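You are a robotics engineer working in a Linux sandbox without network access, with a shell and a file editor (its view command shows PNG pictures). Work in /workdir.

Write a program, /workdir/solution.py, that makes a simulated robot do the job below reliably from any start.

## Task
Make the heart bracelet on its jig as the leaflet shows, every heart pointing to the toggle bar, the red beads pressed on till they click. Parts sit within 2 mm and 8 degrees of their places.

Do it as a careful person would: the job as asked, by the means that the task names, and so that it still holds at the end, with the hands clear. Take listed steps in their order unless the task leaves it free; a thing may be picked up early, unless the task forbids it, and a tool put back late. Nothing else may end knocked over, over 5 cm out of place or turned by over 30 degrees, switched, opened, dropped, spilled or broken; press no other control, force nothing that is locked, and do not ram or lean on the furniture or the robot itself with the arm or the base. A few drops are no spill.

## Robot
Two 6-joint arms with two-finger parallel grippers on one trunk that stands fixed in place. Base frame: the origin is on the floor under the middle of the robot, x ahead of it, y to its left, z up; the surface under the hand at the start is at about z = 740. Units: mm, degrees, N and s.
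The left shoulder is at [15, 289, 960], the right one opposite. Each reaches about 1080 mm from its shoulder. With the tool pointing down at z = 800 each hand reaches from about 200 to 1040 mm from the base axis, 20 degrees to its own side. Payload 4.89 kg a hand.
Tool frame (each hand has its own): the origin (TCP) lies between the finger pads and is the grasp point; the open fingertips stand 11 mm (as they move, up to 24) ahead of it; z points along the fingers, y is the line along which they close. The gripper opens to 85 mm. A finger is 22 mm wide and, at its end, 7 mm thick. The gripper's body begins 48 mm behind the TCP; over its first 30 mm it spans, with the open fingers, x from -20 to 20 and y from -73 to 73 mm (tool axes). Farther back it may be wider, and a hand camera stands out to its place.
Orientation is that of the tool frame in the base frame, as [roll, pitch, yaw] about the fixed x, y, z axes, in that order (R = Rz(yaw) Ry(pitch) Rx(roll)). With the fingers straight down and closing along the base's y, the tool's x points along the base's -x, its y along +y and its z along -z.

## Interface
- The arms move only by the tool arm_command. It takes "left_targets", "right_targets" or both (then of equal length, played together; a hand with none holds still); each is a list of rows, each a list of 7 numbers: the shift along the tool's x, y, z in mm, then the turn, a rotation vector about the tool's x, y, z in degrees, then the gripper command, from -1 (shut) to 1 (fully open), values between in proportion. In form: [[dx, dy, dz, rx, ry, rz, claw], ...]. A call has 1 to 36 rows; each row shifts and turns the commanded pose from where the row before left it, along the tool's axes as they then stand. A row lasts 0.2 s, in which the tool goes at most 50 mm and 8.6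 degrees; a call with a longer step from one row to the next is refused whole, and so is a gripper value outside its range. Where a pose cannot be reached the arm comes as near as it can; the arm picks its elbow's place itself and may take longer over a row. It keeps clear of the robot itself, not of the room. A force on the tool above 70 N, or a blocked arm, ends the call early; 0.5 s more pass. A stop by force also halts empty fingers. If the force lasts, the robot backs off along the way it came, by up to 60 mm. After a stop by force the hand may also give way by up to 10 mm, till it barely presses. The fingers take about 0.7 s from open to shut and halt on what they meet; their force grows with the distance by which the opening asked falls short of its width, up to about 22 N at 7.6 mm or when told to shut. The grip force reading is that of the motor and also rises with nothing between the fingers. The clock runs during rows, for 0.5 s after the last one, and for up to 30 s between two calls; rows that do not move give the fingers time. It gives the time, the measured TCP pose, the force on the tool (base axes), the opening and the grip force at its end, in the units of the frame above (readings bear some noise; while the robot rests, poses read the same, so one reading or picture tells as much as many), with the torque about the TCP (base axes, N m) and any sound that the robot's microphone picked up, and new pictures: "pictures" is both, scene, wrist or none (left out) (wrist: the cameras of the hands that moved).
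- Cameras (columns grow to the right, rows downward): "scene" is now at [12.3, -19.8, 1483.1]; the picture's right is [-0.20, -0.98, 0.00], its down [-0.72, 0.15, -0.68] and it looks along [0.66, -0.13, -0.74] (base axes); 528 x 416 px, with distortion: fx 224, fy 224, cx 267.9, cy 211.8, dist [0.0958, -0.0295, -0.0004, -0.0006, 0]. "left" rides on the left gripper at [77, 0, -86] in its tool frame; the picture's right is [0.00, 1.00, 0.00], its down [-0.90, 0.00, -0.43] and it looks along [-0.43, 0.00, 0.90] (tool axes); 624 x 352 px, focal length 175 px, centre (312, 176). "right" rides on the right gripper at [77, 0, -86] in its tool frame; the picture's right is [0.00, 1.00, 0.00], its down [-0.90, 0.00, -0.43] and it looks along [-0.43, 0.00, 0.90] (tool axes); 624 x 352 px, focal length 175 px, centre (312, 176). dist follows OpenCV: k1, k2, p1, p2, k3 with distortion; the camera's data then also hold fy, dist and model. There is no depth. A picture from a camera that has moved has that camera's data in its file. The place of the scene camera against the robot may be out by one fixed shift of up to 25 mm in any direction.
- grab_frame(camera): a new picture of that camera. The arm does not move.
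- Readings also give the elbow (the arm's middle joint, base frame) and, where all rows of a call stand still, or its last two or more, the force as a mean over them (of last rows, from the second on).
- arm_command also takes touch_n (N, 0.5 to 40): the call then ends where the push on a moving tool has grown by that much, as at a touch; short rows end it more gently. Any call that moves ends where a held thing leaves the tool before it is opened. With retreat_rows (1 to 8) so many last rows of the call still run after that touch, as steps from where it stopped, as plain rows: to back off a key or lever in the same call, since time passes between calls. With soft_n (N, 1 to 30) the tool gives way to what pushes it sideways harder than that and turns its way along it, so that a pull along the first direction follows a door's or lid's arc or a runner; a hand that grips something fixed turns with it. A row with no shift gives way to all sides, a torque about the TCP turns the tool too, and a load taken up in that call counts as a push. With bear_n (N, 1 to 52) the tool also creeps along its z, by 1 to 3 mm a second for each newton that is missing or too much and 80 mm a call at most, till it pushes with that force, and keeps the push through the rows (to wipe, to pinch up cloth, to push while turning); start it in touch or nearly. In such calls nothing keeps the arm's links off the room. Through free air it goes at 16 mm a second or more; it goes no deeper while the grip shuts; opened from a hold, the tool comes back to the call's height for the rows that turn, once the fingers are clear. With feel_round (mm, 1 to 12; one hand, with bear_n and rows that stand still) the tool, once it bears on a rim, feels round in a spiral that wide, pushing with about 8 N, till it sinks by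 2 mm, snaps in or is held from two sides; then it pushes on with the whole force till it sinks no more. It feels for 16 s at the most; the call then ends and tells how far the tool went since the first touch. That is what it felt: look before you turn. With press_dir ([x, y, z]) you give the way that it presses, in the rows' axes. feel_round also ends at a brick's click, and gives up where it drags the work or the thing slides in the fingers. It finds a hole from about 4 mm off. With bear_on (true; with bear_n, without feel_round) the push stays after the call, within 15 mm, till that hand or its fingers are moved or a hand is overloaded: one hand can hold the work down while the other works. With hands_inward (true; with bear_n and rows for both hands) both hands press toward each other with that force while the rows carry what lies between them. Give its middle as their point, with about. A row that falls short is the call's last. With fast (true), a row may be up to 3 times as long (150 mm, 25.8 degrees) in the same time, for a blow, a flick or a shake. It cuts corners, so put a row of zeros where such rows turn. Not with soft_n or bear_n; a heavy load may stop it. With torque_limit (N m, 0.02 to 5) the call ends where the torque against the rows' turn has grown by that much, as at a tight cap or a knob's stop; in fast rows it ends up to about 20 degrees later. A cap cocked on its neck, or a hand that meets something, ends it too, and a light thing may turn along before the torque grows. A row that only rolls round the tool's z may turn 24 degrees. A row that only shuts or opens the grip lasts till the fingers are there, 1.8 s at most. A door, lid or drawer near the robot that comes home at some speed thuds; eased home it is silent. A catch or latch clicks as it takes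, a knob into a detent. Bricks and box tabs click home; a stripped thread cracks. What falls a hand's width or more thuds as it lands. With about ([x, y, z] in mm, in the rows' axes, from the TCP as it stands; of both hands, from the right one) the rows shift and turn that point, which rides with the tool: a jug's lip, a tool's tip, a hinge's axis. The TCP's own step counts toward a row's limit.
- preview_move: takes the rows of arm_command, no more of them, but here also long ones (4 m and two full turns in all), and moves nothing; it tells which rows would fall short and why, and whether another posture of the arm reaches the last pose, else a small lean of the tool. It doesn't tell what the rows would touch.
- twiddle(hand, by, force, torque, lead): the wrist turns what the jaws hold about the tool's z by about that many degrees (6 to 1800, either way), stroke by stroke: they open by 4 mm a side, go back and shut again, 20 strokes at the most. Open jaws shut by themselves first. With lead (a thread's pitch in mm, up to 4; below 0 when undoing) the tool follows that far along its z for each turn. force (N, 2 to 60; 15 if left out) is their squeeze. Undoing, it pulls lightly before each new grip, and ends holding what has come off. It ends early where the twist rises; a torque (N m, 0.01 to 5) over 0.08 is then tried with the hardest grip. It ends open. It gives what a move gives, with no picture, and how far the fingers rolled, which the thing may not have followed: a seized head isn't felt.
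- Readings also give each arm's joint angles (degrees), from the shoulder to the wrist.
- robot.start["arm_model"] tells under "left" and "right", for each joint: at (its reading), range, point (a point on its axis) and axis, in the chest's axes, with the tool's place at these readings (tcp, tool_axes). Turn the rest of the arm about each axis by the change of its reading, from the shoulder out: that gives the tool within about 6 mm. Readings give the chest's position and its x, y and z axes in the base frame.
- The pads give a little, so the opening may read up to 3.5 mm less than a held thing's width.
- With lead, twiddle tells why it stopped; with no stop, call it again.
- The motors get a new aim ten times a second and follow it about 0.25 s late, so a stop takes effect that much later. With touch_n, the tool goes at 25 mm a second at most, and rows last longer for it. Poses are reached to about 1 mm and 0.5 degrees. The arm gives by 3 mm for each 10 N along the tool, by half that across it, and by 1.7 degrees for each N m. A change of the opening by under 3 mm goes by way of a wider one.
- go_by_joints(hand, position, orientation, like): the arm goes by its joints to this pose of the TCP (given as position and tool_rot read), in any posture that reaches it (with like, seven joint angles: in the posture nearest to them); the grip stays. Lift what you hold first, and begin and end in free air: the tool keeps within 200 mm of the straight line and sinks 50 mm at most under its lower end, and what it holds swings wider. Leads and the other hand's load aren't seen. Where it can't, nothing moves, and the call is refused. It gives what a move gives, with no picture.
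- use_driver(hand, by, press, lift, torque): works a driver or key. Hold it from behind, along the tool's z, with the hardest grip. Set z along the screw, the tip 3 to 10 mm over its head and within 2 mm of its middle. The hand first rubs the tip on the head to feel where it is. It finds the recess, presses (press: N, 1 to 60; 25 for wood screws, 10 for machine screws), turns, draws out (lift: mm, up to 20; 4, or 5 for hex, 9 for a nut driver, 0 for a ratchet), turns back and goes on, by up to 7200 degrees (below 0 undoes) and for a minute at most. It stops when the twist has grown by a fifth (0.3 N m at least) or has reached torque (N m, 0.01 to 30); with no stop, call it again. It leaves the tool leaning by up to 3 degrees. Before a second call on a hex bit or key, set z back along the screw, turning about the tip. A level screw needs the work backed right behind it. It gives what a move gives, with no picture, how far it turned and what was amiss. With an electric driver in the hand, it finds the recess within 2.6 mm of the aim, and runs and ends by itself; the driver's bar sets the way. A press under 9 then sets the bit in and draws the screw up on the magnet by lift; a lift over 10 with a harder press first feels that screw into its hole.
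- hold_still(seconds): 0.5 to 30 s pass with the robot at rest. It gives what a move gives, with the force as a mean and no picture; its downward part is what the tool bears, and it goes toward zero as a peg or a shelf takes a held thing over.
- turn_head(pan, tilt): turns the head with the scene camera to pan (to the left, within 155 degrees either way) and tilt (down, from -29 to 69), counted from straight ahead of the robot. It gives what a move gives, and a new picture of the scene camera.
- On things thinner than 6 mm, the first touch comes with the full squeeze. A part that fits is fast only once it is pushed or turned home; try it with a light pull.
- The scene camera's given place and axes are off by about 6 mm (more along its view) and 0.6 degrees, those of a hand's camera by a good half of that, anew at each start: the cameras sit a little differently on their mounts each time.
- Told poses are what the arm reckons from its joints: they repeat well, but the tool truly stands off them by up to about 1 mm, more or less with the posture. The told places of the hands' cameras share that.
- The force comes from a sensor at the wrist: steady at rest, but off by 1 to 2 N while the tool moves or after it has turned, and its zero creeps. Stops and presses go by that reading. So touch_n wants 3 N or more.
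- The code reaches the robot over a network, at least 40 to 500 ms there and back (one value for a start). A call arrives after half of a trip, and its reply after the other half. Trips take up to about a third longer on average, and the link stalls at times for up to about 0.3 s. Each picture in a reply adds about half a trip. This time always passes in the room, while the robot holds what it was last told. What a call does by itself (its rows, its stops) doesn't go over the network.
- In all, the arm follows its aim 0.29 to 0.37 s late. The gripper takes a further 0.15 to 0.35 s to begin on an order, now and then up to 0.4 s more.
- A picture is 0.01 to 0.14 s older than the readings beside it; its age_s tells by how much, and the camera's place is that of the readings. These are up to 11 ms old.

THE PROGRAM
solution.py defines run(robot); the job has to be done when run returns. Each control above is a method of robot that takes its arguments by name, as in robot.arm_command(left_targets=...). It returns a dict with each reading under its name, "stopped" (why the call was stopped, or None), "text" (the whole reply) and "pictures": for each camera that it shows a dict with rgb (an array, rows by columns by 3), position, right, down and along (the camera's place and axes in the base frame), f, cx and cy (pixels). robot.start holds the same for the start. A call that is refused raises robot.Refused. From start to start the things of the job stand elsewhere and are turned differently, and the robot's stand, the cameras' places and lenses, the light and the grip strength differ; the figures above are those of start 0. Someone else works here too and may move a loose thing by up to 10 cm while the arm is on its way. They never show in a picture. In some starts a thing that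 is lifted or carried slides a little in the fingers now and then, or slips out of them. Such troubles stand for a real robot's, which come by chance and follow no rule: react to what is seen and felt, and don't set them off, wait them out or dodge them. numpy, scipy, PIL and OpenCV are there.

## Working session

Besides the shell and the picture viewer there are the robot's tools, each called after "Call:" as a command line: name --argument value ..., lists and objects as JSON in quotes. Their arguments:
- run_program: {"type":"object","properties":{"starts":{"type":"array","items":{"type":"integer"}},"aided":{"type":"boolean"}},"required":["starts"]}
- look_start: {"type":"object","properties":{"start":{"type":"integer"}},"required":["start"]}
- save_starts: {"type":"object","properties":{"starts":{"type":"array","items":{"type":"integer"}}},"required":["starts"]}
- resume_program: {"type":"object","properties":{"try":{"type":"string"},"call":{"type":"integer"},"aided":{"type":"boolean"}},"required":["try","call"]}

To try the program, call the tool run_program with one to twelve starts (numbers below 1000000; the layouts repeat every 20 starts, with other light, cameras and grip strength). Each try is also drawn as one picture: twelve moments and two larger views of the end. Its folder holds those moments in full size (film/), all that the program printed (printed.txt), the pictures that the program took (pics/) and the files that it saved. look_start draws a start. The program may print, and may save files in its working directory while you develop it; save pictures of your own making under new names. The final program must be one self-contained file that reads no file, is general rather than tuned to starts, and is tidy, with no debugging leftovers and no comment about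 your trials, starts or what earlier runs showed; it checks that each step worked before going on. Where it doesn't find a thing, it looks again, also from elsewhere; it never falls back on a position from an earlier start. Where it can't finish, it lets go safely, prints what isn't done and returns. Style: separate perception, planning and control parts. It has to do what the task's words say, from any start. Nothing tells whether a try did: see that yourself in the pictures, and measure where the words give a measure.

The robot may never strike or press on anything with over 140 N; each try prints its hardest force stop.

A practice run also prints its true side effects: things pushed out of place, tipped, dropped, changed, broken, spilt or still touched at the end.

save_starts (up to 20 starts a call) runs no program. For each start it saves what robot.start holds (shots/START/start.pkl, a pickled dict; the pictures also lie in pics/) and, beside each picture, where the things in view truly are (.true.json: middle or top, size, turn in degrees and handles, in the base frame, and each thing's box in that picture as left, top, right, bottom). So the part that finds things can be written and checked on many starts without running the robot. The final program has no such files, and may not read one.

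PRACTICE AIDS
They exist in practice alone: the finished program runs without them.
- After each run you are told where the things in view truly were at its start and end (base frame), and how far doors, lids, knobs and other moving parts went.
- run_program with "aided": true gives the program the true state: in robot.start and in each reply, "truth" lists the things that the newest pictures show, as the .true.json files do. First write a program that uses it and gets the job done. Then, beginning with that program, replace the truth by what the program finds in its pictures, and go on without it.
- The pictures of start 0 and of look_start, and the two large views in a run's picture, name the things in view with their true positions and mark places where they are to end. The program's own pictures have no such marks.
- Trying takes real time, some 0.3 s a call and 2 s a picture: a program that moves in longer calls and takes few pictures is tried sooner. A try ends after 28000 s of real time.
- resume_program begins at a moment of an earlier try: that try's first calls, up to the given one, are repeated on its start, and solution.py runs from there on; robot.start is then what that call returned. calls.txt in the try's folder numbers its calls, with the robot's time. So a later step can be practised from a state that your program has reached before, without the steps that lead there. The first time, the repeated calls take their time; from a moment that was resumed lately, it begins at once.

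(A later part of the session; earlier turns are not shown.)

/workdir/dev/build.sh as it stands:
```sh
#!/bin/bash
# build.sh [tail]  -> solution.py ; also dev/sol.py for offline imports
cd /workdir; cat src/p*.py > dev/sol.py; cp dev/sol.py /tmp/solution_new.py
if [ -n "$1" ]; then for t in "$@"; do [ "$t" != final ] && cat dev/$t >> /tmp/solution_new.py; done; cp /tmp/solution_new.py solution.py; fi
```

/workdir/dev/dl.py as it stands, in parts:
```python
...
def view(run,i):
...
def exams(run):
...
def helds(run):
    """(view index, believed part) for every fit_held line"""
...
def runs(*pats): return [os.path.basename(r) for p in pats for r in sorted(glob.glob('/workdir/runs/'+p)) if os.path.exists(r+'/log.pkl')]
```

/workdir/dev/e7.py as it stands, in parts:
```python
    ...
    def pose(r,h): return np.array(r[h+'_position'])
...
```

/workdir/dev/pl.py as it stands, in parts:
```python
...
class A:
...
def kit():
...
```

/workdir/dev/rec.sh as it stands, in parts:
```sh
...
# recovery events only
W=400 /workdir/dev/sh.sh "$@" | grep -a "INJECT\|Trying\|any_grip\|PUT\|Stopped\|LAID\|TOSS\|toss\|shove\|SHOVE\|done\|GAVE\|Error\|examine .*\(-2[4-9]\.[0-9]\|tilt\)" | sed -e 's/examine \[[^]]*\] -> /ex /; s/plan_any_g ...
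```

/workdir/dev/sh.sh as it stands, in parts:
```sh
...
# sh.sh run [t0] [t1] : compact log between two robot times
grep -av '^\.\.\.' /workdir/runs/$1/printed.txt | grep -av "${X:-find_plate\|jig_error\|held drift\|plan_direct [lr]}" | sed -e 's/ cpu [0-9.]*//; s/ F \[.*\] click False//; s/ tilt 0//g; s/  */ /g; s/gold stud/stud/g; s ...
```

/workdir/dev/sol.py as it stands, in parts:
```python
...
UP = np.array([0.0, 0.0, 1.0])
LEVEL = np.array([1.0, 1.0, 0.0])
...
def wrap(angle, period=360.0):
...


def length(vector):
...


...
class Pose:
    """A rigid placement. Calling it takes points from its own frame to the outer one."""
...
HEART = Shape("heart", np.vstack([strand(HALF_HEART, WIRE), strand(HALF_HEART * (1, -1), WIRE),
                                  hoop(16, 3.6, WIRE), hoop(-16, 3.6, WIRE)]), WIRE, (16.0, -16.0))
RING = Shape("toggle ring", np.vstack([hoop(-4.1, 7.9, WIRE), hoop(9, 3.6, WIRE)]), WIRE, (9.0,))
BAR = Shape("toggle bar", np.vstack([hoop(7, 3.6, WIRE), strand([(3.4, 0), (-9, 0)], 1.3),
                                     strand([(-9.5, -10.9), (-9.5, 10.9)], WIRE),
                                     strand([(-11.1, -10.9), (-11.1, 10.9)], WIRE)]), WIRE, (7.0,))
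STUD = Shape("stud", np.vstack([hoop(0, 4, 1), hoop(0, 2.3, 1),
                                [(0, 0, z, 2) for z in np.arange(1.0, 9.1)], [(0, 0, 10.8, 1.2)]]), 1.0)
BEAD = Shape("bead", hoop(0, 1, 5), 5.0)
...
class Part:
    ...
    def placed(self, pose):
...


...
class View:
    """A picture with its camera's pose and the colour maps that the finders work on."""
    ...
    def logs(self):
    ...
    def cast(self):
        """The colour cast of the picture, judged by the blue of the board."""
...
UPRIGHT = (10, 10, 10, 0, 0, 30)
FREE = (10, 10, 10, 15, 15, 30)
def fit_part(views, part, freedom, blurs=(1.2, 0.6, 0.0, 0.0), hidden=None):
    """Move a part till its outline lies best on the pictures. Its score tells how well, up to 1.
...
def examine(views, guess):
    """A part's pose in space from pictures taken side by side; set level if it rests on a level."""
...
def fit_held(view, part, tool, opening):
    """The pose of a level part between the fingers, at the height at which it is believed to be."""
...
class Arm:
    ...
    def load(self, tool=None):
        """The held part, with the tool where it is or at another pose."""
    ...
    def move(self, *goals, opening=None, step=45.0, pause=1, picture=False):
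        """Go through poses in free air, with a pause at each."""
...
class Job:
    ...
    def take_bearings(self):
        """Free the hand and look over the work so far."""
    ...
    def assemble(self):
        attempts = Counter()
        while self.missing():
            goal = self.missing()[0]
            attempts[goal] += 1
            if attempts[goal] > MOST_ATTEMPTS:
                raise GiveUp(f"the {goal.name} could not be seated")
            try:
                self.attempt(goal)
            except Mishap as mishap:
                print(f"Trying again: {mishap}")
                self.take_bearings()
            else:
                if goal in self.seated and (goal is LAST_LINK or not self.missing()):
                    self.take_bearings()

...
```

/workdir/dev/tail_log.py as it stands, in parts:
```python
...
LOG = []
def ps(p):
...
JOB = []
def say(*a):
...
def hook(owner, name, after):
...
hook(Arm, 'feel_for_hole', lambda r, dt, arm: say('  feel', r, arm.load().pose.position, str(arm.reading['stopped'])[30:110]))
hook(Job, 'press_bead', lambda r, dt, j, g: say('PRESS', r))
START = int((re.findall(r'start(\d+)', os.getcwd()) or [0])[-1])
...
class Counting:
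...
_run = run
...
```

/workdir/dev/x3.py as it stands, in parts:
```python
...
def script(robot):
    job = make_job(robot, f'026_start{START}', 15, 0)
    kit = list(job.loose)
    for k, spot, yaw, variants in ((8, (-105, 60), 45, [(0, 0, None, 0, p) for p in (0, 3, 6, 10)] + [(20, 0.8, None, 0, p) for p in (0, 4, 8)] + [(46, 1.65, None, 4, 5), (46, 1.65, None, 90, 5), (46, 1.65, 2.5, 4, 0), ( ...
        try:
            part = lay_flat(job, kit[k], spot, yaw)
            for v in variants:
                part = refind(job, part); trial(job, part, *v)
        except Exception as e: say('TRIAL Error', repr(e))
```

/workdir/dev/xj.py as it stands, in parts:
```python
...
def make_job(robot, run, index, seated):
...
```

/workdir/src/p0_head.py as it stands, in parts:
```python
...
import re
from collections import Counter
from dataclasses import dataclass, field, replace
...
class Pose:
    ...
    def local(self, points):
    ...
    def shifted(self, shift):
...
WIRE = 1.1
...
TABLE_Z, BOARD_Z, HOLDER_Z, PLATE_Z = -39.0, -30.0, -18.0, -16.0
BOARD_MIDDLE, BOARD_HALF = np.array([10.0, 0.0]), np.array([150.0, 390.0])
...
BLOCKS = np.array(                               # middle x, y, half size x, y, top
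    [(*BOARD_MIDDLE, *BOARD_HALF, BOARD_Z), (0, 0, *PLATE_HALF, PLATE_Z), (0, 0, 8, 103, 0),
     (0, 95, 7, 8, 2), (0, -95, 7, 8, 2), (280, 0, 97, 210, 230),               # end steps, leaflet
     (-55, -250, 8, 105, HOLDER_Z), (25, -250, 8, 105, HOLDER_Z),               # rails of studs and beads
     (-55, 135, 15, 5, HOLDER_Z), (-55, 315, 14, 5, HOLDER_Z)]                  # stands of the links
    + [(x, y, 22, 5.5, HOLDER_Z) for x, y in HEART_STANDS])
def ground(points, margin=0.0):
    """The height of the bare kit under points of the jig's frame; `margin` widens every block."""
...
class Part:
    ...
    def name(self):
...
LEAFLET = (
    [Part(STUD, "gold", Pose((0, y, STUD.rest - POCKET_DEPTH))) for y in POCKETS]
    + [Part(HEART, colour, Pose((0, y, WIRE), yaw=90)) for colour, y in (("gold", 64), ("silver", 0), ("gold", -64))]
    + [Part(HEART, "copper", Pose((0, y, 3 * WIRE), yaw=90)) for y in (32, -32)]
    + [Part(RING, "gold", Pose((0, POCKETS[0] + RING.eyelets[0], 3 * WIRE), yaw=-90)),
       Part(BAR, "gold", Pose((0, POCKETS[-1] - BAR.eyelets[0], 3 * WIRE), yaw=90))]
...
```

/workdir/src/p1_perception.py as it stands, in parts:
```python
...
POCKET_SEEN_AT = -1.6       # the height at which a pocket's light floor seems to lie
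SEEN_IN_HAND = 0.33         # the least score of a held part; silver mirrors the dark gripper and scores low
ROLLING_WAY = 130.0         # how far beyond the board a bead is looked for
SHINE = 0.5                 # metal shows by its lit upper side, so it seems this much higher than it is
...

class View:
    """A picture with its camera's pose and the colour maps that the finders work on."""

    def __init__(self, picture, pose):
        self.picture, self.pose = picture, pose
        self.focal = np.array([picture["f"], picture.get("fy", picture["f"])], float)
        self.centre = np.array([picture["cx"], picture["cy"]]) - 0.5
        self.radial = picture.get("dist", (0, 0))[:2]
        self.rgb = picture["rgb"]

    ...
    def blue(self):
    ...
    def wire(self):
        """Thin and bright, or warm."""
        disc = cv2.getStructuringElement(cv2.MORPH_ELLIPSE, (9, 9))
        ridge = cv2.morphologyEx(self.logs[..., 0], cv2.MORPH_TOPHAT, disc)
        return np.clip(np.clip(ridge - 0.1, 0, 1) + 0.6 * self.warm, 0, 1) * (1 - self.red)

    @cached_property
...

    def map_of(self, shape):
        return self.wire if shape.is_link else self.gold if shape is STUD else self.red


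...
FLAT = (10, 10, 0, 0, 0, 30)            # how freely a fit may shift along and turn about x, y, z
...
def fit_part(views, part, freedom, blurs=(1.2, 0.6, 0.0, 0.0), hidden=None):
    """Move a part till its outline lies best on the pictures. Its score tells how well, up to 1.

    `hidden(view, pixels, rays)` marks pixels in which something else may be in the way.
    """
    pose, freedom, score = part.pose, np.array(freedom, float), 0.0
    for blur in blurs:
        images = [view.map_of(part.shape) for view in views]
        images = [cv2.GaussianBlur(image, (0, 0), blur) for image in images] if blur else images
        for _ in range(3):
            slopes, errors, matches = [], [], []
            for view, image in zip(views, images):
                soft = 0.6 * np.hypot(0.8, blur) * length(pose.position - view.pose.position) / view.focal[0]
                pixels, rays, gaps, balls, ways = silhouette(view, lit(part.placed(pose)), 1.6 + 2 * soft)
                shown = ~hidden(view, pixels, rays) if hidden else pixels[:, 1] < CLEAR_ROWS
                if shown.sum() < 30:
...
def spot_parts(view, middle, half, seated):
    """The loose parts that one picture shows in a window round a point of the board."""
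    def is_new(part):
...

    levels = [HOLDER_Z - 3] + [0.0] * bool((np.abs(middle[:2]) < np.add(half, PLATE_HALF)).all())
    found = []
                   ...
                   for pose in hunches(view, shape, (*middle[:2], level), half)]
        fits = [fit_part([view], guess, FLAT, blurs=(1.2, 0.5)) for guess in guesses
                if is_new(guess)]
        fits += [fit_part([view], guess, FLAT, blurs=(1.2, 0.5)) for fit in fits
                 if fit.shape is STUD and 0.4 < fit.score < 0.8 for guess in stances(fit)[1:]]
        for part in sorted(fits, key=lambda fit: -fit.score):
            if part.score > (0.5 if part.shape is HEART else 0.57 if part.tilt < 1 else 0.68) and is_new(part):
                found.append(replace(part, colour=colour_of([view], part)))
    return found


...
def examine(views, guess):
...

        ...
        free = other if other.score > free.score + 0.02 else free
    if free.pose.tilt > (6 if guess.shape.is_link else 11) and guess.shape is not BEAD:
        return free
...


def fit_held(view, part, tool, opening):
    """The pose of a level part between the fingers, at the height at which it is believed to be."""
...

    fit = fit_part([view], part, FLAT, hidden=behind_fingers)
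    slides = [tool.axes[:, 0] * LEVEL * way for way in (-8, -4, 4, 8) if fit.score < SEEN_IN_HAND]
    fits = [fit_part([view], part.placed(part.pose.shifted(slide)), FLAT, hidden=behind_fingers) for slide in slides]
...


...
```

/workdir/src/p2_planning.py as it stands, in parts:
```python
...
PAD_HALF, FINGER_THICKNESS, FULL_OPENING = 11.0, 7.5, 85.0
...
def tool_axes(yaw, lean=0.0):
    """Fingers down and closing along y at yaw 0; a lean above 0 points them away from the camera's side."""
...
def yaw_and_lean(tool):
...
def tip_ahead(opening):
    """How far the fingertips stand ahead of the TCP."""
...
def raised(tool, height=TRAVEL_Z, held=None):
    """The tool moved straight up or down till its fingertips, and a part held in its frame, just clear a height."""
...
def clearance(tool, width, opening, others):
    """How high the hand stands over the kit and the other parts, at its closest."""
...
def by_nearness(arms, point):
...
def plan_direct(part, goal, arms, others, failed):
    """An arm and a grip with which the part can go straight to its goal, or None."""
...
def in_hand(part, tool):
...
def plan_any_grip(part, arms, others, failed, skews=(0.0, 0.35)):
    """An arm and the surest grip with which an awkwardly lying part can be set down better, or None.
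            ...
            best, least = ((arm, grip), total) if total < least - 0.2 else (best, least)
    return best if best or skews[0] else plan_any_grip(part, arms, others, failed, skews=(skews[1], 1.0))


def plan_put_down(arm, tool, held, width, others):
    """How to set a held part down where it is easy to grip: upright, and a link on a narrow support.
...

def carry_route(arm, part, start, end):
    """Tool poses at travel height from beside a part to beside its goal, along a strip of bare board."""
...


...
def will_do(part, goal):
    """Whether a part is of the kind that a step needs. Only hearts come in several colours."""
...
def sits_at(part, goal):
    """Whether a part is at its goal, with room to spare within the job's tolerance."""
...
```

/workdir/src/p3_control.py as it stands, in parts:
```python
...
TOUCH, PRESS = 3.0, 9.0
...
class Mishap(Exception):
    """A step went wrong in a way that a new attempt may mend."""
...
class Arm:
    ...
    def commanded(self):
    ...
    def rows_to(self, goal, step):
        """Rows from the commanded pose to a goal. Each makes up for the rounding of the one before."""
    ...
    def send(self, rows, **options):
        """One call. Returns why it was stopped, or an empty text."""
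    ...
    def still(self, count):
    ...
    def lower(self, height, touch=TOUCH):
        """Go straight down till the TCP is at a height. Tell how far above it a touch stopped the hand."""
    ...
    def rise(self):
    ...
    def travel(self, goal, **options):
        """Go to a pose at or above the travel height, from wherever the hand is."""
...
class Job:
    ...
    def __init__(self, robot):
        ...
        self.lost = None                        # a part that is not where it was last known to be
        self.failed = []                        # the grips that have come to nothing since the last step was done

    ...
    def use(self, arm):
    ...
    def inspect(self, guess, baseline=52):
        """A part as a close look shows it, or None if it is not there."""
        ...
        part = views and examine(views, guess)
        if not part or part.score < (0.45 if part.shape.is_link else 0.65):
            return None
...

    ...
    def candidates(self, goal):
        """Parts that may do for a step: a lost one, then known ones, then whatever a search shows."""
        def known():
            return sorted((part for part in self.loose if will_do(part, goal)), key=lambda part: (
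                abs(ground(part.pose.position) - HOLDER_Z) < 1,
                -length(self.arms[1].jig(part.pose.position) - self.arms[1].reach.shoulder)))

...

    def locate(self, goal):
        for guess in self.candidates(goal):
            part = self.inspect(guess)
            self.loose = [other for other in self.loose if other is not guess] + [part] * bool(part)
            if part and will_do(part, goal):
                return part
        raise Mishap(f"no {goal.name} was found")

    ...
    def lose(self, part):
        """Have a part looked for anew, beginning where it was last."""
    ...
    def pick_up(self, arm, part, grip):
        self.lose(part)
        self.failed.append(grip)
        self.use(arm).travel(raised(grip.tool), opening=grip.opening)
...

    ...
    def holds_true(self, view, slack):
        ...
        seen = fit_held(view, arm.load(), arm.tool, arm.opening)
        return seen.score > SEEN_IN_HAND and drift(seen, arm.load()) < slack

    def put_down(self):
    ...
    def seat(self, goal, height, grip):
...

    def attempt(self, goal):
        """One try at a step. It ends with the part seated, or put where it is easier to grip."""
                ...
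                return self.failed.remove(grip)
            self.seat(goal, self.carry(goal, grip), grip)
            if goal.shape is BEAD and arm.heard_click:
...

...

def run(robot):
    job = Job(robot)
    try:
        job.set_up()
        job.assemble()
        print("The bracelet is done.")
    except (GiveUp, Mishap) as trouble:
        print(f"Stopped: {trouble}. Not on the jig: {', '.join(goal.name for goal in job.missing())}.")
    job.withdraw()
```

View /workdir/pics/a.png

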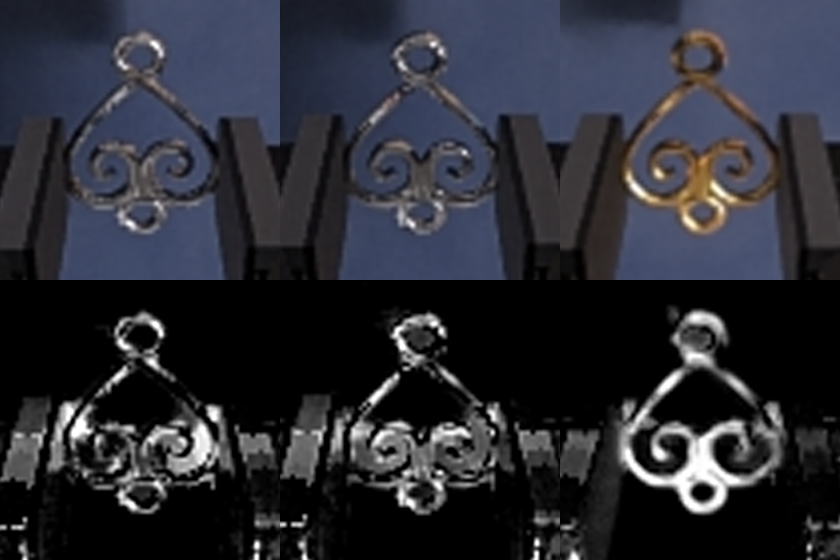

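```bash
cd /workdir/dev; cat > h2.py <<'E'
from dl import *
import sol, collections
old=View.map_of
def notblue(v):
    t=v.logs[...,2]-v.logs[...,0]-(v.cast[1]-v.cast[0]); return np.clip(1-t/0.33,0,1).astype(np.float32)
def mixed(v):
    disc=cv2.getStructuringElement(cv2.MORPH_ELLIPSE,(9,9))
    return np.clip(0.6*v.wire+0.6*cv2.morphologyEx(notblue(v),cv2.MORPH_TOPHAT,disc),0,1)
S=collections.defaultdict(list)
for run in runs('026*','035*'):
    lines=[l for l in open(f'/workdir/runs/{run}/printed.txt') if 'held drift' in l]
    for (i,p,s,d),l in zip(helds(run),lines):
        if not p.shape.is_link: continue
        v=view(run,i); row=[]
        m=re.search(r'truth \[(.*?)\]',l); tr=np.array(m[1].split(),float) if m else None
        if tr is None or length(tr-p.pose.position)>4: tr=np.full(3,np.nan)
        for f in (None,notblue,mixed):
            View.map_of=old if f is None else (lambda s,sh,im=f(v): im)
            r=fit_held(v,p,v.tool,v.opening); row.append([r.score,*(r.pose.position-tr)[:2],wrap(r.pose.yaw-p.pose.yaw),*r.pose.position[:2]])
        S[p.name,'lane' if abs(p.pose.position[0])>60 else 'high' if p.pose.position[2]>9 else 'down'].append(row)
for k,v in sorted(S.items()):
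    v=np.array(v); print(k,len(v))
    for j,n in enumerate(('wire','notblue','mixed')):
        if n=='notblue' and k[1]!='lane': continue
        print('    ',n,'score min/med',np.array([v[:,j,0].min(),np.median(v[:,j,0])]),'bias',np.nanmean(v[:,j,1:3],0),'vs wire',(v[:,j,3:]-v[:,0,3:]).mean(0),(v[:,j,3:]-v[:,0,3:]).std(0))
E
timeout 550 python3 -u h2.py
```

```text
('copper heart', 'down') 32
     wire score min/med [0.43 0.59] bias [0.   0.08] vs wire [0. 0. 0.] [0. 0. 0.]
     mixed score min/med [0.41 0.57] bias [0.   0.08] vs wire [-0.01 -0.    0.  ] [0.04 0.01 0.01]
('copper heart', 'high') 32
     wire score min/med [0.49 0.59] bias [-0.01  0.04] vs wire [0. 0. 0.] [0. 0. 0.]
     mixed score min/med [0.47 0.57] bias [-0.01  0.05] vs wire [-0.03  0.01  0.01] [0.08 0.01 0.02]
('copper heart', 'lane') 32
     wire score min/med [0.51 0.67] bias [-0.26 -0.06] vs wire [0. 0. 0.] [0. 0. 0.]
     notblue score min/med [0.59 0.78] bias [-0.12 -0.07] vs wire [-0.04  0.14 -0.  ] [0.45 0.1  0.1 ]
     mixed score min/med [0.65 0.74] bias [-0.2  -0.11] vs wire [ 0.11  0.06 -0.05] [0.38 0.07 0.06]
('gold heart', 'down') 33
     wire score min/med [0.54 0.66] bias [-0.   -0.01] vs wire [0. 0. 0.] [0. 0. 0.]
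     mixed score min/med [0.52 0.64] bias [-0.   -0.01] vs wire [-0.01 -0.    0.  ] [0.03 0.01 0.01]
('gold heart', 'high') 33
     wire score min/med [0.53 0.66] bias [-0.02 -0.23] vs wire [0. 0. 0.] [0. 0. 0.]
     mixed score min/med [0.51 0.64] bias [-0.02 -0.22] vs wire [-0.01  0.    0.01] [0.02 0.01 0.02]
('gold heart', 'lane') 43
     wire score min/med [0.62 0.76] bias [-0.14 -0.01] vs wire [0. 0. 0.] [0. 0. 0.]
     notblue score min/med [0.6  0.76] bias [-0.08  0.06] vs wire [0.1  0.06 0.07] [0.35 0.08 0.07]
     mixed score min/med [0.66 0.78] bias [-0.12 -0.03] vs wire [ 0.16  0.02 -0.02] [0.27 0.04 0.05]
('gold toggle bar', 'down') 15
     wire score min/med [0.63 0.67] bias [0.08 0.05] vs wire [0. 0. 0.] [0. 0. 0.]
     mixed score min/med [0.6  0.65] bias [0.08 0.05] vs wire [ 0.02 -0.   -0.  ] [0.05 0.01 0.  ]
('gold toggle bar', 'high') 15
     wire score min/med [0.5  0.56] bias [ 0.18 -0.17] vs wire [0. 0. 0.] [0. 0. 0.]
     mixed score min/med [0.48 0.53] bias [ 0.17 -0.16] vs wire [-0.11 -0.01  0.01] [0.35 0.03 0.03]
('gold toggle bar', 'lane') 15
     wire score min/med [0.78 0.85] bias [-0.2  -0.08] vs wire [0. 0. 0.] [0. 0. 0.]
     notblue score min/med [0.63 0.76] bias [-0.22 -0.13] vs wire [-0.13 -0.03 -0.05] [0.62 0.09 0.11]
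     mixed score min/med [0.77 0.83] bias [-0.16 -0.08] vs wire [ 0.2   0.03 -0.  ] [0.71 0.07 0.05]
('gold toggle ring', 'down') 15
     wire score min/med [0.37 0.54] bias [-0.32 -0.24] vs wire [0. 0. 0.] [0. 0. 0.]
     mixed score min/med [0.35 0.52] bias [-0.32 -0.24] vs wire [-0.01  0.   -0.  ] [0.02 0.   0.  ]
('gold toggle ring', 'high') 15
     wire score min/med [0.43 0.49] bias [-0.45 -0.14] vs wire [0. 0. 0.] [0. 0. 0.]
     mixed score min/med [0.41 0.47] bias [-0.45 -0.14] vs wire [0.01 0.   0.  ] [0.04 0.   0.  ]
('gold toggle ring', 'lane') 15
     wire score min/med [0.73 0.82] bias [-0.42  0.16] vs wire [0. 0. 0.] [0. 0. 0.]
     notblue score min/med [0.52 0.7 ] bias [-0.14  0.32] vs wire [-1.65  0.29  0.16] [0.86 0.16 0.1 ]
     mixed score min/med [0.65 0.75] bias [-0.46  0.3 ] vs wire [ 0.   -0.03  0.14] [0.4  0.08 0.07]
('silver heart', 'down') 16
     wire score min/med [0.39 0.54] bias [-0.23  0.09] vs wire [0. 0. 0.] [0. 0. 0.]
     mixed score min/med [0.38 0.53] bias [-0.23  0.1 ] vs wire [-0.05 -0.    0.01] [0.11 0.02 0.02]
('silver heart', 'high') 16
     wire score min/med [0.43 0.51] bias [-0.08 -0.17] vs wire [0. 0. 0.] [0. 0. 0.]
     mixed score min/med [0.41 0.5 ] bias [-0.08 -0.15] vs wire [-0.07  0.01  0.02] [0.06 0.01 0.02]
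('silver heart', 'lane') 27
     wire score min/med [0.31 0.49] bias [-0.57  0.43] vs wire [0. 0. 0.] [0. 0. 0.]
     notblue score min/med [0.76 0.82] bias [-0.31  0.26] vs wire [-0.43  0.27 -0.17] [0.5  0.15 0.08]
     mixed score min/med [0.66 0.74] bias [-0.41  0.29] vs wire [-0.16  0.16 -0.14] [0.4  0.12 0.07]
```

```bash
cd /workdir/dev; cat > h3.py <<'E'
from dl import *
import sol, collections
old=View.map_of
def notblue(v):
    t=v.logs[...,2]-v.logs[...,0]-(v.cast[1]-v.cast[0]); return np.clip(1-t/0.33,0,1).astype(np.float32)
def mixed(v):
    disc=cv2.getStructuringElement(cv2.MORPH_ELLIPSE,(9,9))
    return np.clip(0.6*v.wire+0.6*cv2.morphologyEx(notblue(v),cv2.MORPH_TOPHAT,disc),0,1)
S=collections.defaultdict(list)
for run in runs('026*','035*'):
    for i,g,r0,t in exams(run):
        if not g.shape.is_link or not t or t[2]>3 or length(t[0]-r0.pose.position)>4: continue
        vs=[view(run,i-1),view(run,i)]; row=[]
        for f in (None,mixed):
            for v in vs: v.mm=v.wire if f is None else f(v)
            View.map_of=lambda s,sh:s.mm
            st=fit_part(vs,g,UPRIGHT,blurs=(2.0,1.2)); fr=fit_part(vs,st,FREE); lv=fit_part(vs,fr.placed(Pose(fr.pose.position,yaw=fr.pose.yaw)),UPRIGHT,blurs=(0.0,))
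            r=examine(vs,g); row.append([r.score,fr.tilt,fr.score-lv.score,*(r.pose.position-t[0])[:2],lv.pose.position[2]-r0.pose.position[2]])
        S[r0.name if g.shape is not HEART else g.name,'stand' if r0.pose.position[2]<-5 else 'jig'].append(row)
for k,v in sorted(S.items()):
    v=np.array(v); print(k,len(v))
    for j,n in enumerate(('wire','mixed')):
        print('    ',n,'score',np.array([v[:,j,0].min(),np.median(v[:,j,0])]),'tilt',np.sort(v[:,j,1])[-3:].round(1),'gain max',v[:,j,2].max().round(3),'bias',v[:,j,3:].mean(0),'sd',v[:,j,3:].std(0))
E
timeout 570 python3 -u h3.py
```

```text
('copper heart', 'jig') 32
     wire score [0.68 0.73] tilt [3.  3.2 3.4] gain max 0.003 bias [-0.05  0.23 -0.24] sd [0.36 0.58 0.35]
     mixed score [0.66 0.71] tilt [3.  3.2 3.4] gain max 0.003 bias [-0.05  0.23 -0.24] sd [0.36 0.58 0.35]
('copper heart', 'stand') 34
     wire score [0.73 0.84] tilt [1.4 1.5 1.5] gain max 0.001 bias [-0.08 -0.01 -0.38] sd [0.43 0.45 0.44]
     mixed score [0.7  0.81] tilt [1.5 1.6 1.7] gain max 0.001 bias [-0.09 -0.01 -0.32] sd [0.43 0.45 0.44]
('gold heart', 'jig') 33
     wire score [0.74 0.8 ] tilt [2.  2.2 2.2] gain max 0.002 bias [-0.01  0.23 -0.01] sd [0.39 0.61 0.24]
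     mixed score [0.72 0.77] tilt [1.9 2.2 2.2] gain max 0.002 bias [-0.01  0.23 -0.  ] sd [0.39 0.61 0.24]
('gold heart', 'stand') 43
     wire score [0.69 0.84] tilt [1.2 1.4 1.4] gain max 0.001 bias [ 0.04  0.04 -0.25] sd [0.35 0.42 0.47]
     mixed score [0.66 0.81] tilt [1.3 1.3 1.4] gain max 0.001 bias [ 0.03  0.04 -0.2 ] sd [0.35 0.42 0.46]
('gold toggle bar', 'jig') 17
     wire score [0.77 0.78] tilt [3.1 3.1 4.5] gain max 0.007 bias [ 0.06  0.39 -0.2 ] sd [0.42 0.52 0.21]
     mixed score [0.75 0.75] tilt [2.7 3.1 4.5] gain max 0.007 bias [ 0.05  0.39 -0.2 ] sd [0.42 0.52 0.21]
('gold toggle bar', 'stand') 16
     wire score [0.74 0.88] tilt [5.4 5.9 6.6] gain max 0.009 bias [ 0.23  0.07 -0.52] sd [0.33 0.49 0.41]
     mixed score [0.71 0.84] tilt [7.9 8.2 8.4] gain max 0.021 bias [ 0.18  0.05 -0.29] sd [0.34 0.49 0.41]
('gold toggle ring', 'jig') 15
     wire score [0.65 0.73] tilt [4.  4.2 4.8] gain max 0.005 bias [-0.05 -0.16  0.08] sd [0.52 0.55 0.17]
     mixed score [0.63 0.71] tilt [4.  4.2 4.7] gain max 0.003 bias [-0.05 -0.16  0.08] sd [0.53 0.55 0.17]
('gold toggle ring', 'stand') 36
     wire score [0.69 0.86] tilt [3.8 3.8 3.9] gain max 0.004 bias [-0.05  0.   -0.72] sd [0.37 0.26 0.5 ]
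     mixed score [0.67 0.83] tilt [4.  4.1 4.5] gain max 0.005 bias [-0.04 -0.01 -0.58] sd [0.37 0.26 0.47]
('silver heart', 'jig') 16
     wire score [0.67 0.7 ] tilt [1.5 1.8 1.9] gain max 0.001 bias [-0.19  0.12  0.03] sd [0.32 0.57 0.37]
     mixed score [0.66 0.68] tilt [1.9 2.  2.8] gain max 0.001 bias [-0.18  0.12  0.05] sd [0.32 0.56 0.37]
('silver heart', 'stand') 27
     wire score [0.81 0.83] tilt [1.3 1.3 1.5] gain max 0.002 bias [-0.04  0.02 -0.19] sd [0.33 0.4  0.35]
     mixed score [0.75 0.81] tilt [1.1 1.3 2. ] gain max 0.002 bias [ 0.03  0.03 -0.17] sd [0.34 0.41 0.33]
```

```bash
cd /workdir/dev; cat > h4.py <<'E'
from dl import *
import collections
S=collections.defaultdict(list); R=collections.defaultdict(list)
for run in runs('035*'):
    for i,g,r0,t in exams(run): R[g.shape.name].append(r0.score)
for run in runs('035*')[::3]:
    for i,g,r0,t in exams(run)[:40]:
        if not g.shape.is_link or r0.pose.position[2]>-5: continue
        vs=[view(run,i-1),view(run,i)]
        for sh,spots in ((STUD,[(x,0,0) for x in g.shape.eyelets]+[(5,5,0),(-10,0,0)]),(BEAD,[(5,5,0),(8,0,0)]),(RING,[(0,0,0),(8,6,0)]),(BAR,[(0,0,0),(-8,0,0)])):
            if sh is g.shape: continue
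            S[sh.name,g.shape.name].append(max(examine(vs,Part(sh,'',r0.pose@Pose(p))).score for p in spots))
for k,v in sorted(S.items()): print(k,np.sort(v)[-4:])
for k,v in R.items(): print('real',k,np.sort(v)[:5])
E
timeout 570 python3 -u h4.py
```

```text
('bead', 'heart') [0. 0. 0. 0.]
('bead', 'toggle bar') [0. 0. 0. 0.]
('bead', 'toggle ring') [0. 0. 0. 0.]
('stud', 'heart') [0.69 0.69 0.69 0.7 ]
('stud', 'toggle bar') [0.64 0.65 0.67 0.72]
('stud', 'toggle ring') [0.58 0.59 0.61 0.63]
('toggle bar', 'heart') [0.18 0.18 0.2  0.26]
('toggle bar', 'toggle ring') [0.26 0.28 0.29 0.29]
('toggle ring', 'heart') [0.47 0.47 0.48 0.49]
('toggle ring', 'toggle bar') [0.29 0.37 0.37 0.37]
real stud [0.5  0.87 0.88 0.88 0.88]
real heart [0.67 0.68 0.68 0.69 0.69]
real toggle ring [0.65 0.69 0.71 0.72 0.72]
real toggle bar [0.74 0.77 0.77 0.77 0.78]
real bead [0.83 0.84 0.84 0.85 0.85]
```

```bash
cd /workdir/dev; python3 - <<'E'
from dl import *
out=[]
for run in runs('019*','02*','035*'):
    for i,g,r,t in exams(run):
        if t and r.score<0.84 and not g.shape.is_link and length((t[0]-r.pose.position)[:2])<7: out.append((round(r.score,2),g.shape.name,run[:3]+run[9:],i,t[2],r.pose.position.round().tolist()))
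for o in sorted(out)[:22]: print(*o)
E
```

```text
0.81 bead 0250 19 90 [-116.0, 11.0, -25.0]
0.81 stud 0210 16 108 [-69.0, -132.0, -25.0]
0.82 stud 02021 4 108 [-97.0, -163.0, -24.0]
0.82 stud 02323 50 108 [-73.0, -87.0, -25.0]
0.83 bead 02645 144 0 [0.0, 80.0, 9.0]
0.83 stud 02021 24 0 [-94.0, -89.0, -29.0]
0.83 stud 02021 28 0 [-94.0, -89.0, -29.0]
0.83 stud 02021 32 0 [-94.0, -89.0, -29.0]
0.83 stud 02021 36 0 [-94.0, -89.0, -29.0]
0.83 stud 02021 51 108 [-96.0, -100.0, -26.0]
0.83 stud 02323 42 108 [-26.0, -165.0, -25.0]
0.83 stud 02323 45 108 [-92.0, -88.0, -25.0]
```

```bash
cd /workdir; python3 - <<'E'
def sub(s,a,b):
    assert s.count(a)==1,(s.count(a),a); return s.replace(a,b)
p='src/p1_perception.py'; s=open(p).read()
s=sub(s,'''SEEN_IN_HAND = 0.33         # the least score of a held part; silver mirrors the dark gripper and scores low
''','''LEAST_SCORE = {HEART: 0.45, BAR: 0.5, RING: 0.55, BEAD: 0.65, STUD: 0.75}       # of a part in a close look
SEEN_IN_HAND, SEEN_OVER_JIG = 0.4, 0.25     # and of a held one, over bare board and over the other parts
SURE = 0.73                 # a part that scores less in a search may be a piece of another one
''')
s=sub(s,'''        disc = cv2.getStructuringElement(cv2.MORPH_ELLIPSE, (9, 9))
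        ridge = cv2.morphologyEx(self.logs[..., 0], cv2.MORPH_TOPHAT, disc)
        return np.clip(np.clip(ridge - 0.1, 0, 1) + 0.6 * self.warm, 0, 1) * (1 - self.red)
''','''        return np.clip(np.clip(ridges(self.logs[..., 0]) - 0.1, 0, 1) + 0.6 * self.warm, 0, 1) * (1 - self.red)

    @cached_property
    def held_wire(self):
        """Silver mirrors the dark gripper that holds it, and then stands out from the board only by not being blue."""
        return np.clip(0.6 * self.wire + 0.6 * ridges(1 - self.blue), 0, 1)
''')
s=sub(s,'''class View:
''','''def ridges(image):
    """How far thin things stand above their surroundings."""
    return cv2.morphologyEx(image, cv2.MORPH_TOPHAT, cv2.getStructuringElement(cv2.MORPH_ELLIPSE, (9, 9)))


class View:
''')
s=sub(s,'''    def map_of(self, shape):
        return self.wire if shape.is_link else self.gold if shape is STUD else self.red
''','''    def map_of(self, shape, held=False):
        if shape.is_link:
            return self.held_wire if held else self.wire
        return self.gold if shape is STUD else self.red
''')
s=sub(s,"images = [view.map_of(part.shape) for view in views]","images = [view.map_of(part.shape, held=bool(hidden)) for view in views]")
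s=sub(s,"marks pixels in which something else may be in the way.","marks the pixels in which the fingers that hold it may be in the way.")
s=sub(s,'''        fits = [fit_part([view], guess, FLAT, blurs=(1.2, 0.5)) for guess in guesses
                if is_new(guess)]
''','''        fits = [fit_part([view], guess, FLAT, blurs=(1.2, 0.5)) for guess in guesses if is_new(guess)]
''')
s=sub(s,'''            if part.score > (0.5 if part.shape is HEART else 0.57 if part.tilt < 1 else 0.68) and is_new(part):
''','''            if part.score > least_score(part) and is_new(part):
''')
s=sub(s,'''    levels = [HOLDER_Z - 3]''','''    def least_score(part):
        if (np.abs(part.pose.position - middle)[:2] > half).any():
            return SURE
        return 0.5 if part.shape is HEART else 0.57 if part.tilt < 1 else 0.68

    levels = [HOLDER_Z - 3]''')
s=sub(s,"(6 if guess.shape.is_link else 11)","(6 if guess.shape is HEART else 11)")
s=sub(s,"def fit_held(view, part, tool, opening):","def fit_held(view, part, tool, opening):") 
s=sub(s,"for way in (-8, -4, 4, 8) if fit.score < SEEN_IN_HAND]","for way in (-8, -4, 4, 8) if fit.score < SEEN_IN_HAND]")
open(p,'w').write(s)

p='src/p2_planning.py'; s=open(p).read()
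s=sub(s,'''def carry_route(''','''def room_at(spot, others):
    """How far a spot on the board is from its edge, from what stands on it and from other parts."""
    edge = (BOARD_HALF - np.abs(spot[:2] - BOARD_MIDDLE)).min()
    walls = length(np.maximum(np.abs(spot[:2] - BLOCKS[1:, :2]) - BLOCKS[1:, 2:4], 0)).min()
    return min(edge + 15, walls, *(length((other.pose.position - spot)[:2]) - other.shape.extent for other in others))


def plan_shove(part, arms, others):
    """An arm, a pose of its shut fingers and a shift with which they shove a part more into the open, or None."""
    middle, balls = part.pose.position, part.balls
    options = []
    for heading, way, aside in product(range(0, 360, 10), (15, 30, 45, 60), (0, 4, -4)):
        frame = Pose((*middle[:2], part.bottom), yaw=heading)
        behind = (frame.local(balls[:, :3])[:, 0] - balls[:, 3]).min() - PAD_HALF - 2
        tool = Pose(frame((behind, aside, tip_ahead(0))), tool_axes(wrap(heading, 180)))
        shift = frame.axes[:, 0] * way
        gain = min(room_at(middle + shift, others), 50) - room_at(middle, others) - abs(aside) - way / 20
        options.append((gain, tool, shift))
    for gain, tool, shift in sorted(options, key=lambda option: -option[0]):
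        steps = np.linspace(0, 1, 13)[:, None] * shift
        if gain > 0 and all(
                (ground(balls[:, :3] + step) < balls[:, 2]).all() and clearance(tool.shifted(step), 0, 0, others) > -1
                for step in steps):
            for arm in by_nearness(arms, middle):
                if all(map(arm.reaches, (raised(tool), tool, raised(tool.shifted(shift))))):
                    return arm, tool, shift
    return None


def carry_route(''')
s=sub(s,"    return best if best or skews[0] else plan_any_grip(part, arms, others, failed, skews=(skews[1], 1.0))\n","    return best\n")
open(p,'w').write(s)

p='src/p3_control.py'; s=open(p).read()
s=sub(s,"        if not part or part.score < (0.45 if part.shape.is_link else 0.65):","        if not part or part.score < LEAST_SCORE[part.shape]:")
s=sub(s,'''    def locate(self, goal):
        for guess in self.candidates(goal):
            part = self.inspect(guess)
            self.loose = [other for other in self.loose if other is not guess] + [part] * bool(part)
            if part and will_do(part, goal):
                return part
''','''    def confirm(self, guess):
        """Put what a close look shows in the place of a loose part."""
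        part = self.inspect(guess)
        self.loose = [other for other in self.loose if other is not guess] + [part] * bool(part)
        return part

    def neighbours(self, part):
        return [other for other in self.loose
                if other is not part and length(other.pose.position - part.pose.position) < 50]

    def locate(self, goal):
        for guess in self.candidates(goal):
            part = self.confirm(guess)
            if part and will_do(part, goal):
                for other in self.neighbours(part):
                    if other.score < SURE:
                        self.confirm(other)
                return part
''')
s=sub(s,'''                abs(ground(part.pose.position) - HOLDER_Z) < 1,
''','''                part.score < SURE, abs(ground(part.pose.position) - HOLDER_Z) < 1,
''')
s=sub(s,"return seen.score > SEEN_IN_HAND and drift","return seen.score > SEEN_OVER_JIG and drift")
s=sub(s,"self.failed = []                        # the grips that have come to nothing since the last step was done","self.failed = deque(maxlen=4)           # the latest grips that have come to nothing at this step")
a=s.index('    def attempt(self, goal):'); b=s.index('            self.seat(goal, self.carry')
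s=s[:a]+'''    def shove(self, arm, part, tool, shift):
        self.lose(part.placed(part.pose.shifted(shift)), part)
        self.use(arm).travel(raised(tool), opening=0)
        if arm.lower(tool.position[2] - 3) > 4.5:
            raise Mishap(f"the fingers met something beside the {part.name}")
        arm.send([*arm.rows_to(arm.commanded.shifted(shift), 5), *arm.still(1)], touch_n=2 * TOUCH)
        arm.rise()

    def rearrange(self, part):
        """Bring an awkwardly lying part to where it is easier to grip."""
        others = self.others(part)
        plan = plan_any_grip(part, self.arms, others, self.failed)
        shove = not plan and plan_shove(part, self.arms, others)
        if shove:
            return self.shove(shove[0], part, *shove[1:])
        plan = plan or plan_any_grip(part, self.arms, others, self.failed, skews=(0.35, 1.0))
        if not plan:
            for other in [*self.neighbours(part), part]:
                self.lose(other)
            raise Mishap(f"the {part.name} lies where it cannot be gripped")
        self.pick_up(plan[0], part, plan[1])
        self.put_down()
        self.failed.pop()

    def attempt(self, goal):
        """One try at a step. It ends with the part seated, or put where it is easier to grip."""
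        part = self.locate(goal)
        if not sits_at(part, goal):
            plan = plan_direct(part, goal, self.arms, self.others(part), self.failed)
            if not plan:
                return self.rearrange(part)
            arm, grip = plan
            self.pick_up(arm, part, grip)
'''+s[b:]
s=sub(s,"        self.lose(part.placed(part.pose.shifted(shift)), part)\n","        self.lose(part)\n")
open(p,'w').write(s)
p='src/p0_head.py'; s=open(p).read()
s=sub(s,"import Counter","import Counter, deque")
open(p,'w').write(s)

p='dev/tail_log.py'; s=open(p).read()
s=sub(s,"hook(Job, 'press_bead'","hook(Job, 'shove', lambda r, dt, j, arm, p, t, sh: say('SHOVE', ps(p), t.position, sh, arm.tool.position, arm.reading['stopped']))\nhook(Job, 'press_bead'")
s=s[:s.index('def run(robot):')]+'''def run(robot):
    import sys
    out, sys.stdout = sys.stdout, open('full.txt', 'w')
    try: _run(Counting(robot))
    except Exception: traceback.print_exc(file=sys.stdout)
    finally:
        pickle.dump(LOG, open('log.pkl', 'wb')); say('END cpu', round(time.process_time()), 'seated', len(JOB[0].seated))
        sys.stdout.close(); sys.stdout = out; text = open('full.txt').read()
        print(text.count('Trying'), 'retries;', 'CRASH' * ('Traceback' in text), text[-30:].strip())
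'''
open(p,'w').write(s)
p='dev/dl.py'; s=open(p).read()
s=s.replace("open(f'/workdir/runs/{run}/printed.txt')","open(textof(run))").replace("_c={}","_c={}\nimport os\ndef textof(run):\n    p=f'/workdir/runs/{run}/full.txt'; return p if os.path.exists(p) else f'/workdir/runs/{run}/printed.txt'")
open(p,'w').write(s)
p='dev/sh.sh'; s=open(p).read()
s=s.replace("/workdir/runs/$1/printed.txt","$(ls /workdir/runs/$1/full.txt /workdir/runs/$1/printed.txt 2>/dev/null | head -1)")
open(p,'w').write(s)
E
dev/build.sh; cat > dev/p6.py <<'E'
from pl import *
rng=np.random.default_rng(int(sys.argv[1]))
n=0
while n<22:
    J=[(790,70),(640,-80),(740,-130),(690,-30)][n%4]; arms=[A('left',J),A('right',J)];L=kit()
    k=int(rng.choice([6,7,9,11,12])); o=L[k+1:]+LEAFLET[:k]
    pos=(rng.uniform(-90,70),rng.uniform(-110,320)); z=ground(pos)
    if z not in (BOARD_Z,PLATE_Z): continue
    p=L[k].placed(Pose((*pos,z+WIRE),yaw=rng.uniform(-180,180)))
    if (ground(p.balls[:,:3],1.1)>z).any() or room_at(p.pose.position,o)>32: continue
    n+=1; out=[]
    for _ in range(4):
        r=plan_any_grip(p,arms,o,[])
        if r:
            d=plan_put_down(r[0],r[1].tool,in_hand(p,r[1].tool),r[1].width,o); out.append(f"grip l{yaw_and_lean(r[1].tool)[1]:.0f} w{r[1].width:.0f} sk{r[1].skew:.2f} sh{r[1].shortfall:.1f} d{d[0]:.1f}"); break
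        s=plan_shove(p,arms,o)
        if not s: out.append('STUCK'); break
        q=p.pose.position+s[2]; p=p.placed(Pose((*q[:2],ground(q)+WIRE),p.pose.axes)); out.append(f'shove {s[2][:2].round()}')
    print(p.shape.name[-4:],np.round(pos),z,round(p.pose.yaw),' > '.join(out))
E
cd dev; export OMP_NUM_THREADS=1; (timeout 560 python3 -u p6.py 1 > /tmp/o1 2>&1 &) ; timeout 560 python3 -u p6.py 2 > /tmp/o2 2>&1; sleep 15; cat /tmp/o1 /tmp/o2
```

```text
eart [ 62. -48.] -30.0 162 grip l46 w29 sk0.02 sh0.8 d0.2
ring [-26. -23.] -16.0 -86 STUCK
ring [ 64. 202.] -30.0 15 grip l-55 w27 sk0.00 sh0.2 d0.1
eart [ 57. -93.] -30.0 10 grip l46 w29 sk0.00 sh0.5 d0.2
eart [ 48. 267.] -30.0 -10 grip l38 w41 sk0.00 sh0.7 d0.0
ring [-89. 168.] -30.0 79 grip l-62 w18 sk0.01 sh0.0 d0.2
ring [ 39. 304.] -30.0 -126 grip l46 w18 sk0.00 sh0.5 d0.1
ring [-13. 275.] -30.0 -28 grip l-62 w27 sk0.00 sh0.0 d0.1
eart [-86. 180.] -30.0 151 grip l-62 w41 sk0.00 sh0.0 d0.1
eart [ 33. -19.] -16.0 119 shove [ 21. -56.] > shove [21. 56.] > grip l-55 w41 sk0.00 sh0.2 d0.2
eart [ -27. -107.] -16.0 -86 grip l-40 w29 sk0.06 sh0.0 d0.1
eart [-73. 162.] -30.0 -43 grip l-40 w29 sk0.00 sh0.7 d0.1
ring [-51.   0.] -30.0 -154 shove [-21.  56.] > grip l-55 w27 sk0.00 sh0.2 d0.1
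 bar [-49. 218.] -30.0 71 shove [-59.  10.] > grip l-62 w24 sk0.00 sh0.0 d0.9
ring [-30.  71.] -16.0 59 grip l-62 w27 sk0.03 sh0.3 d2.2
eart [-17. 142.] -30.0 122 STUCK
ring [-32.  83.] -16.0 -48 grip l-55 w18 sk0.00 sh0.2 d2.1
eart [-56. -53.] -30.0 2 grip l-40 w29 sk0.00 sh0.7 d0.2
 bar [ 27. -29.] -16.0 -39 STUCK
eart [ 66. 159.] -30.0 70 grip l46 w41 sk0.00 sh0.6 d0.1
eart [ 61. -23.] -30.0 176 grip l46 w29 sk0.00 sh0.5 d0.2
eart [31. 45.] -16.0 51 shove [21. 56.] > grip l38 w29 sk0.02 sh1.0 d0.1
 bar [-46. 173.] -30.0 22 grip l-62 w27 sk0.01 sh0.1 d0.1
eart [-66.  76.] -30.0 61 grip l-62 w29 sk0.00 sh0.0 d2.1
eart [-27. -29.] -16.0 -55 STUCK
eart [58. 92.] -30.0 70 shove [ 30. -52.] > grip l-55 w29 sk0.02 sh0.5 d0.2
eart [ 19. 255.] -30.0 52 grip l-62 w29 sk0.08 sh1.0 d0.8
eart [ -7. 145.] -30.0 130 grip l-62 w41 sk0.00 sh0.0 d0.1
eart [-10. 188.] -30.0 -58 grip l-62 w29 sk0.00 sh0.0 d0.3
eart [ 54. 249.] -30.0 -41 grip l-62 w41 sk0.00 sh0.0 d0.1
 bar [-59. -36.] -30.0 -115 grip l46 w24 sk0.00 sh0.5 d0.1
ring [ -9. 293.] -30.0 90 grip l-62 w27 sk0.03 sh0.3 d0.2
 bar [-28.  47.] -16.0 8 grip l-25 w24 sk0.08 sh0.0 d0.1
ring [-66. -20.] -30.0 -21 grip l-62 w27 sk0.00 sh0.0 d0.2
ring [ 64. -84.] -30.0 -105 grip l46 w18 sk0.00 sh0.5 d0.3
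 bar [-17. 178.] -30.0 145 grip l-62 w24 sk0.00 sh0.0 d0.3
eart [ 42. 125.] -30.0 105 grip l-55 w29 sk0.02 sh0.5 d0.2
 bar [ 24. -27.] -16.0 18 STUCK
eart [61. -5.] -30.0 51 shove [ 21. -56.] > grip l38 w29 sk0.00 sh0.7 d0.2
ring [ 22. -73.] -16.0 -11 STUCK
eart [66.  5.] -30.0 -87 grip l46 w41 sk0.00 sh0.6 d0.2
ring [-22.  17.] -16.0 54 STUCK
 bar [-11. 283.] -30.0 85 grip l46 w24 sk0.00 sh0.5 d0.2
 bar [ 43. 304.] -30.0 -175 grip l-62 w24 sk0.00 sh0.0 d0.0
```

```bash
cd /workdir; cat > dev/x4.py <<'E'
def drop(job, goal, spot, yaw, height, lean=0):
    part = job.locate(goal); arm, grip = plan_direct(part, goal, job.arms, job.others(part), [])
    job.pick_up(arm, part, grip); job.failed.clear()
    tool = Pose((0, 0, 0), tool_axes(yaw, lean)); tool = tool.shifted((np.array([*spot, 0]) - tool(arm.held.pose.position)) * LEVEL)
    arm.move(raised(tool, 25, arm.held), step=25); arm.move(raised(tool, height, arm.held))
    job.lose(arm.load()); arm.held = None; arm.move(opening=arm.opening + 8, pause=3); arm.rise(); say('TOSSED', goal.name, spot, yaw)
def mend(job, goal, rounds=8):
    for _ in range(rounds):
        try:
            part = job.locate(goal)
            if plan_direct(part, goal, job.arms, job.others(part), []): job.failed.clear(); return say('done: grippable')
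            job.rearrange(part)
        except Mishap as m: print('Trying again:', m); job.take_bearings()
    say('GAVE UP')
def script(robot):
    job = make_job(robot, f'026_start{START}', 15, 0)
    for k, spot, yaw, h in CASES:
        try: drop(job, LEAFLET[k], spot, yaw, h); mend(job, LEAFLET[k])
        except Exception as e: say('toss Error', repr(e))
CASES = [(7, (-56, 20), 50, -10), (11, (-52, -40), -26, -10), (12, (-95, 60), -60, 21), (7, (58, 60), 60, -10), (11, (-95, 120), 30, 21), (12, (-20, 195), 70, -10), (7, (-30, 20), 40, 10)]
E
dev/build.sh tail_log.py xj.py x4.py
```

```text
(no output)
```

Call:
resume_program --try "026_start50" --call 36 --aided true

```text
start 50: the program ran to its end; ended at 1330 s after 440 calls; force stops 0; side effects: none; picture: runs/036_start50/film.png
truly, at the start (base frame, mm): gold heart link middle [815.0, 355.0, 762.0], turned -180.0 degrees; copper heart link middle [815.0, 295.0, 762.0], turned -180.0 degrees; silver heart link middle [815.0, 235.0, 762.0], turned -180.0 degrees; copper heart link middle [735.0, 325.0, 762.0], turned -180.0 degrees; gold heart link middle [735.0, 265.0, 762.0], turned -180.0 degrees; toggle bar middle [737.0, 205.0, 762.0], turned -180.0 degrees
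truly, at the end (base frame, mm): link stud middle [735.0, -90.0, 765.0], turned -90.0 degrees; link stud middle [735.0, -126.0, 765.0], turned -90.0 degrees; link stud middle [735.0, -162.0, 765.0], turned -90.0 degrees; link stud middle [735.0, -198.0, 765.0], turned -90.0 degrees; link stud middle [735.0, -234.0, 765.0], turned -90.0 degrees; link stud middle [735.0, -270.0, 765.0], turned -90.0 degrees; gold heart link middle [815.0, 355.0, 762.0], turned -180.0 degrees; copper heart link middle [815.0, 295.0, 762.0], turned -180.0 degrees; silver heart link middle [733.0, 91.0, 750.0], turned -130.0 degrees; copper heart link middle [735.0, 325.0, 762.0], turned -180.0 degrees; gold heart link middle [735.0, 265.0, 762.0], turned -180.0 degrees; toggle bar middle [798.0, 276.0, 750.0], turned 74.0 degrees; toggle ring middle [724.0, 23.0, 750.0], turned 65.0 degrees; cap bead middle [815.0, -90.0, 766.0], turned -90.0 degrees; cap bead middle [815.0, -126.0, 766.0], turned -90.0 degrees; cap bead middle [815.0, -162.0, 766.0], turned -90.0 degrees
18 retries;  0 r v218 END cpu 281 seated 0
```

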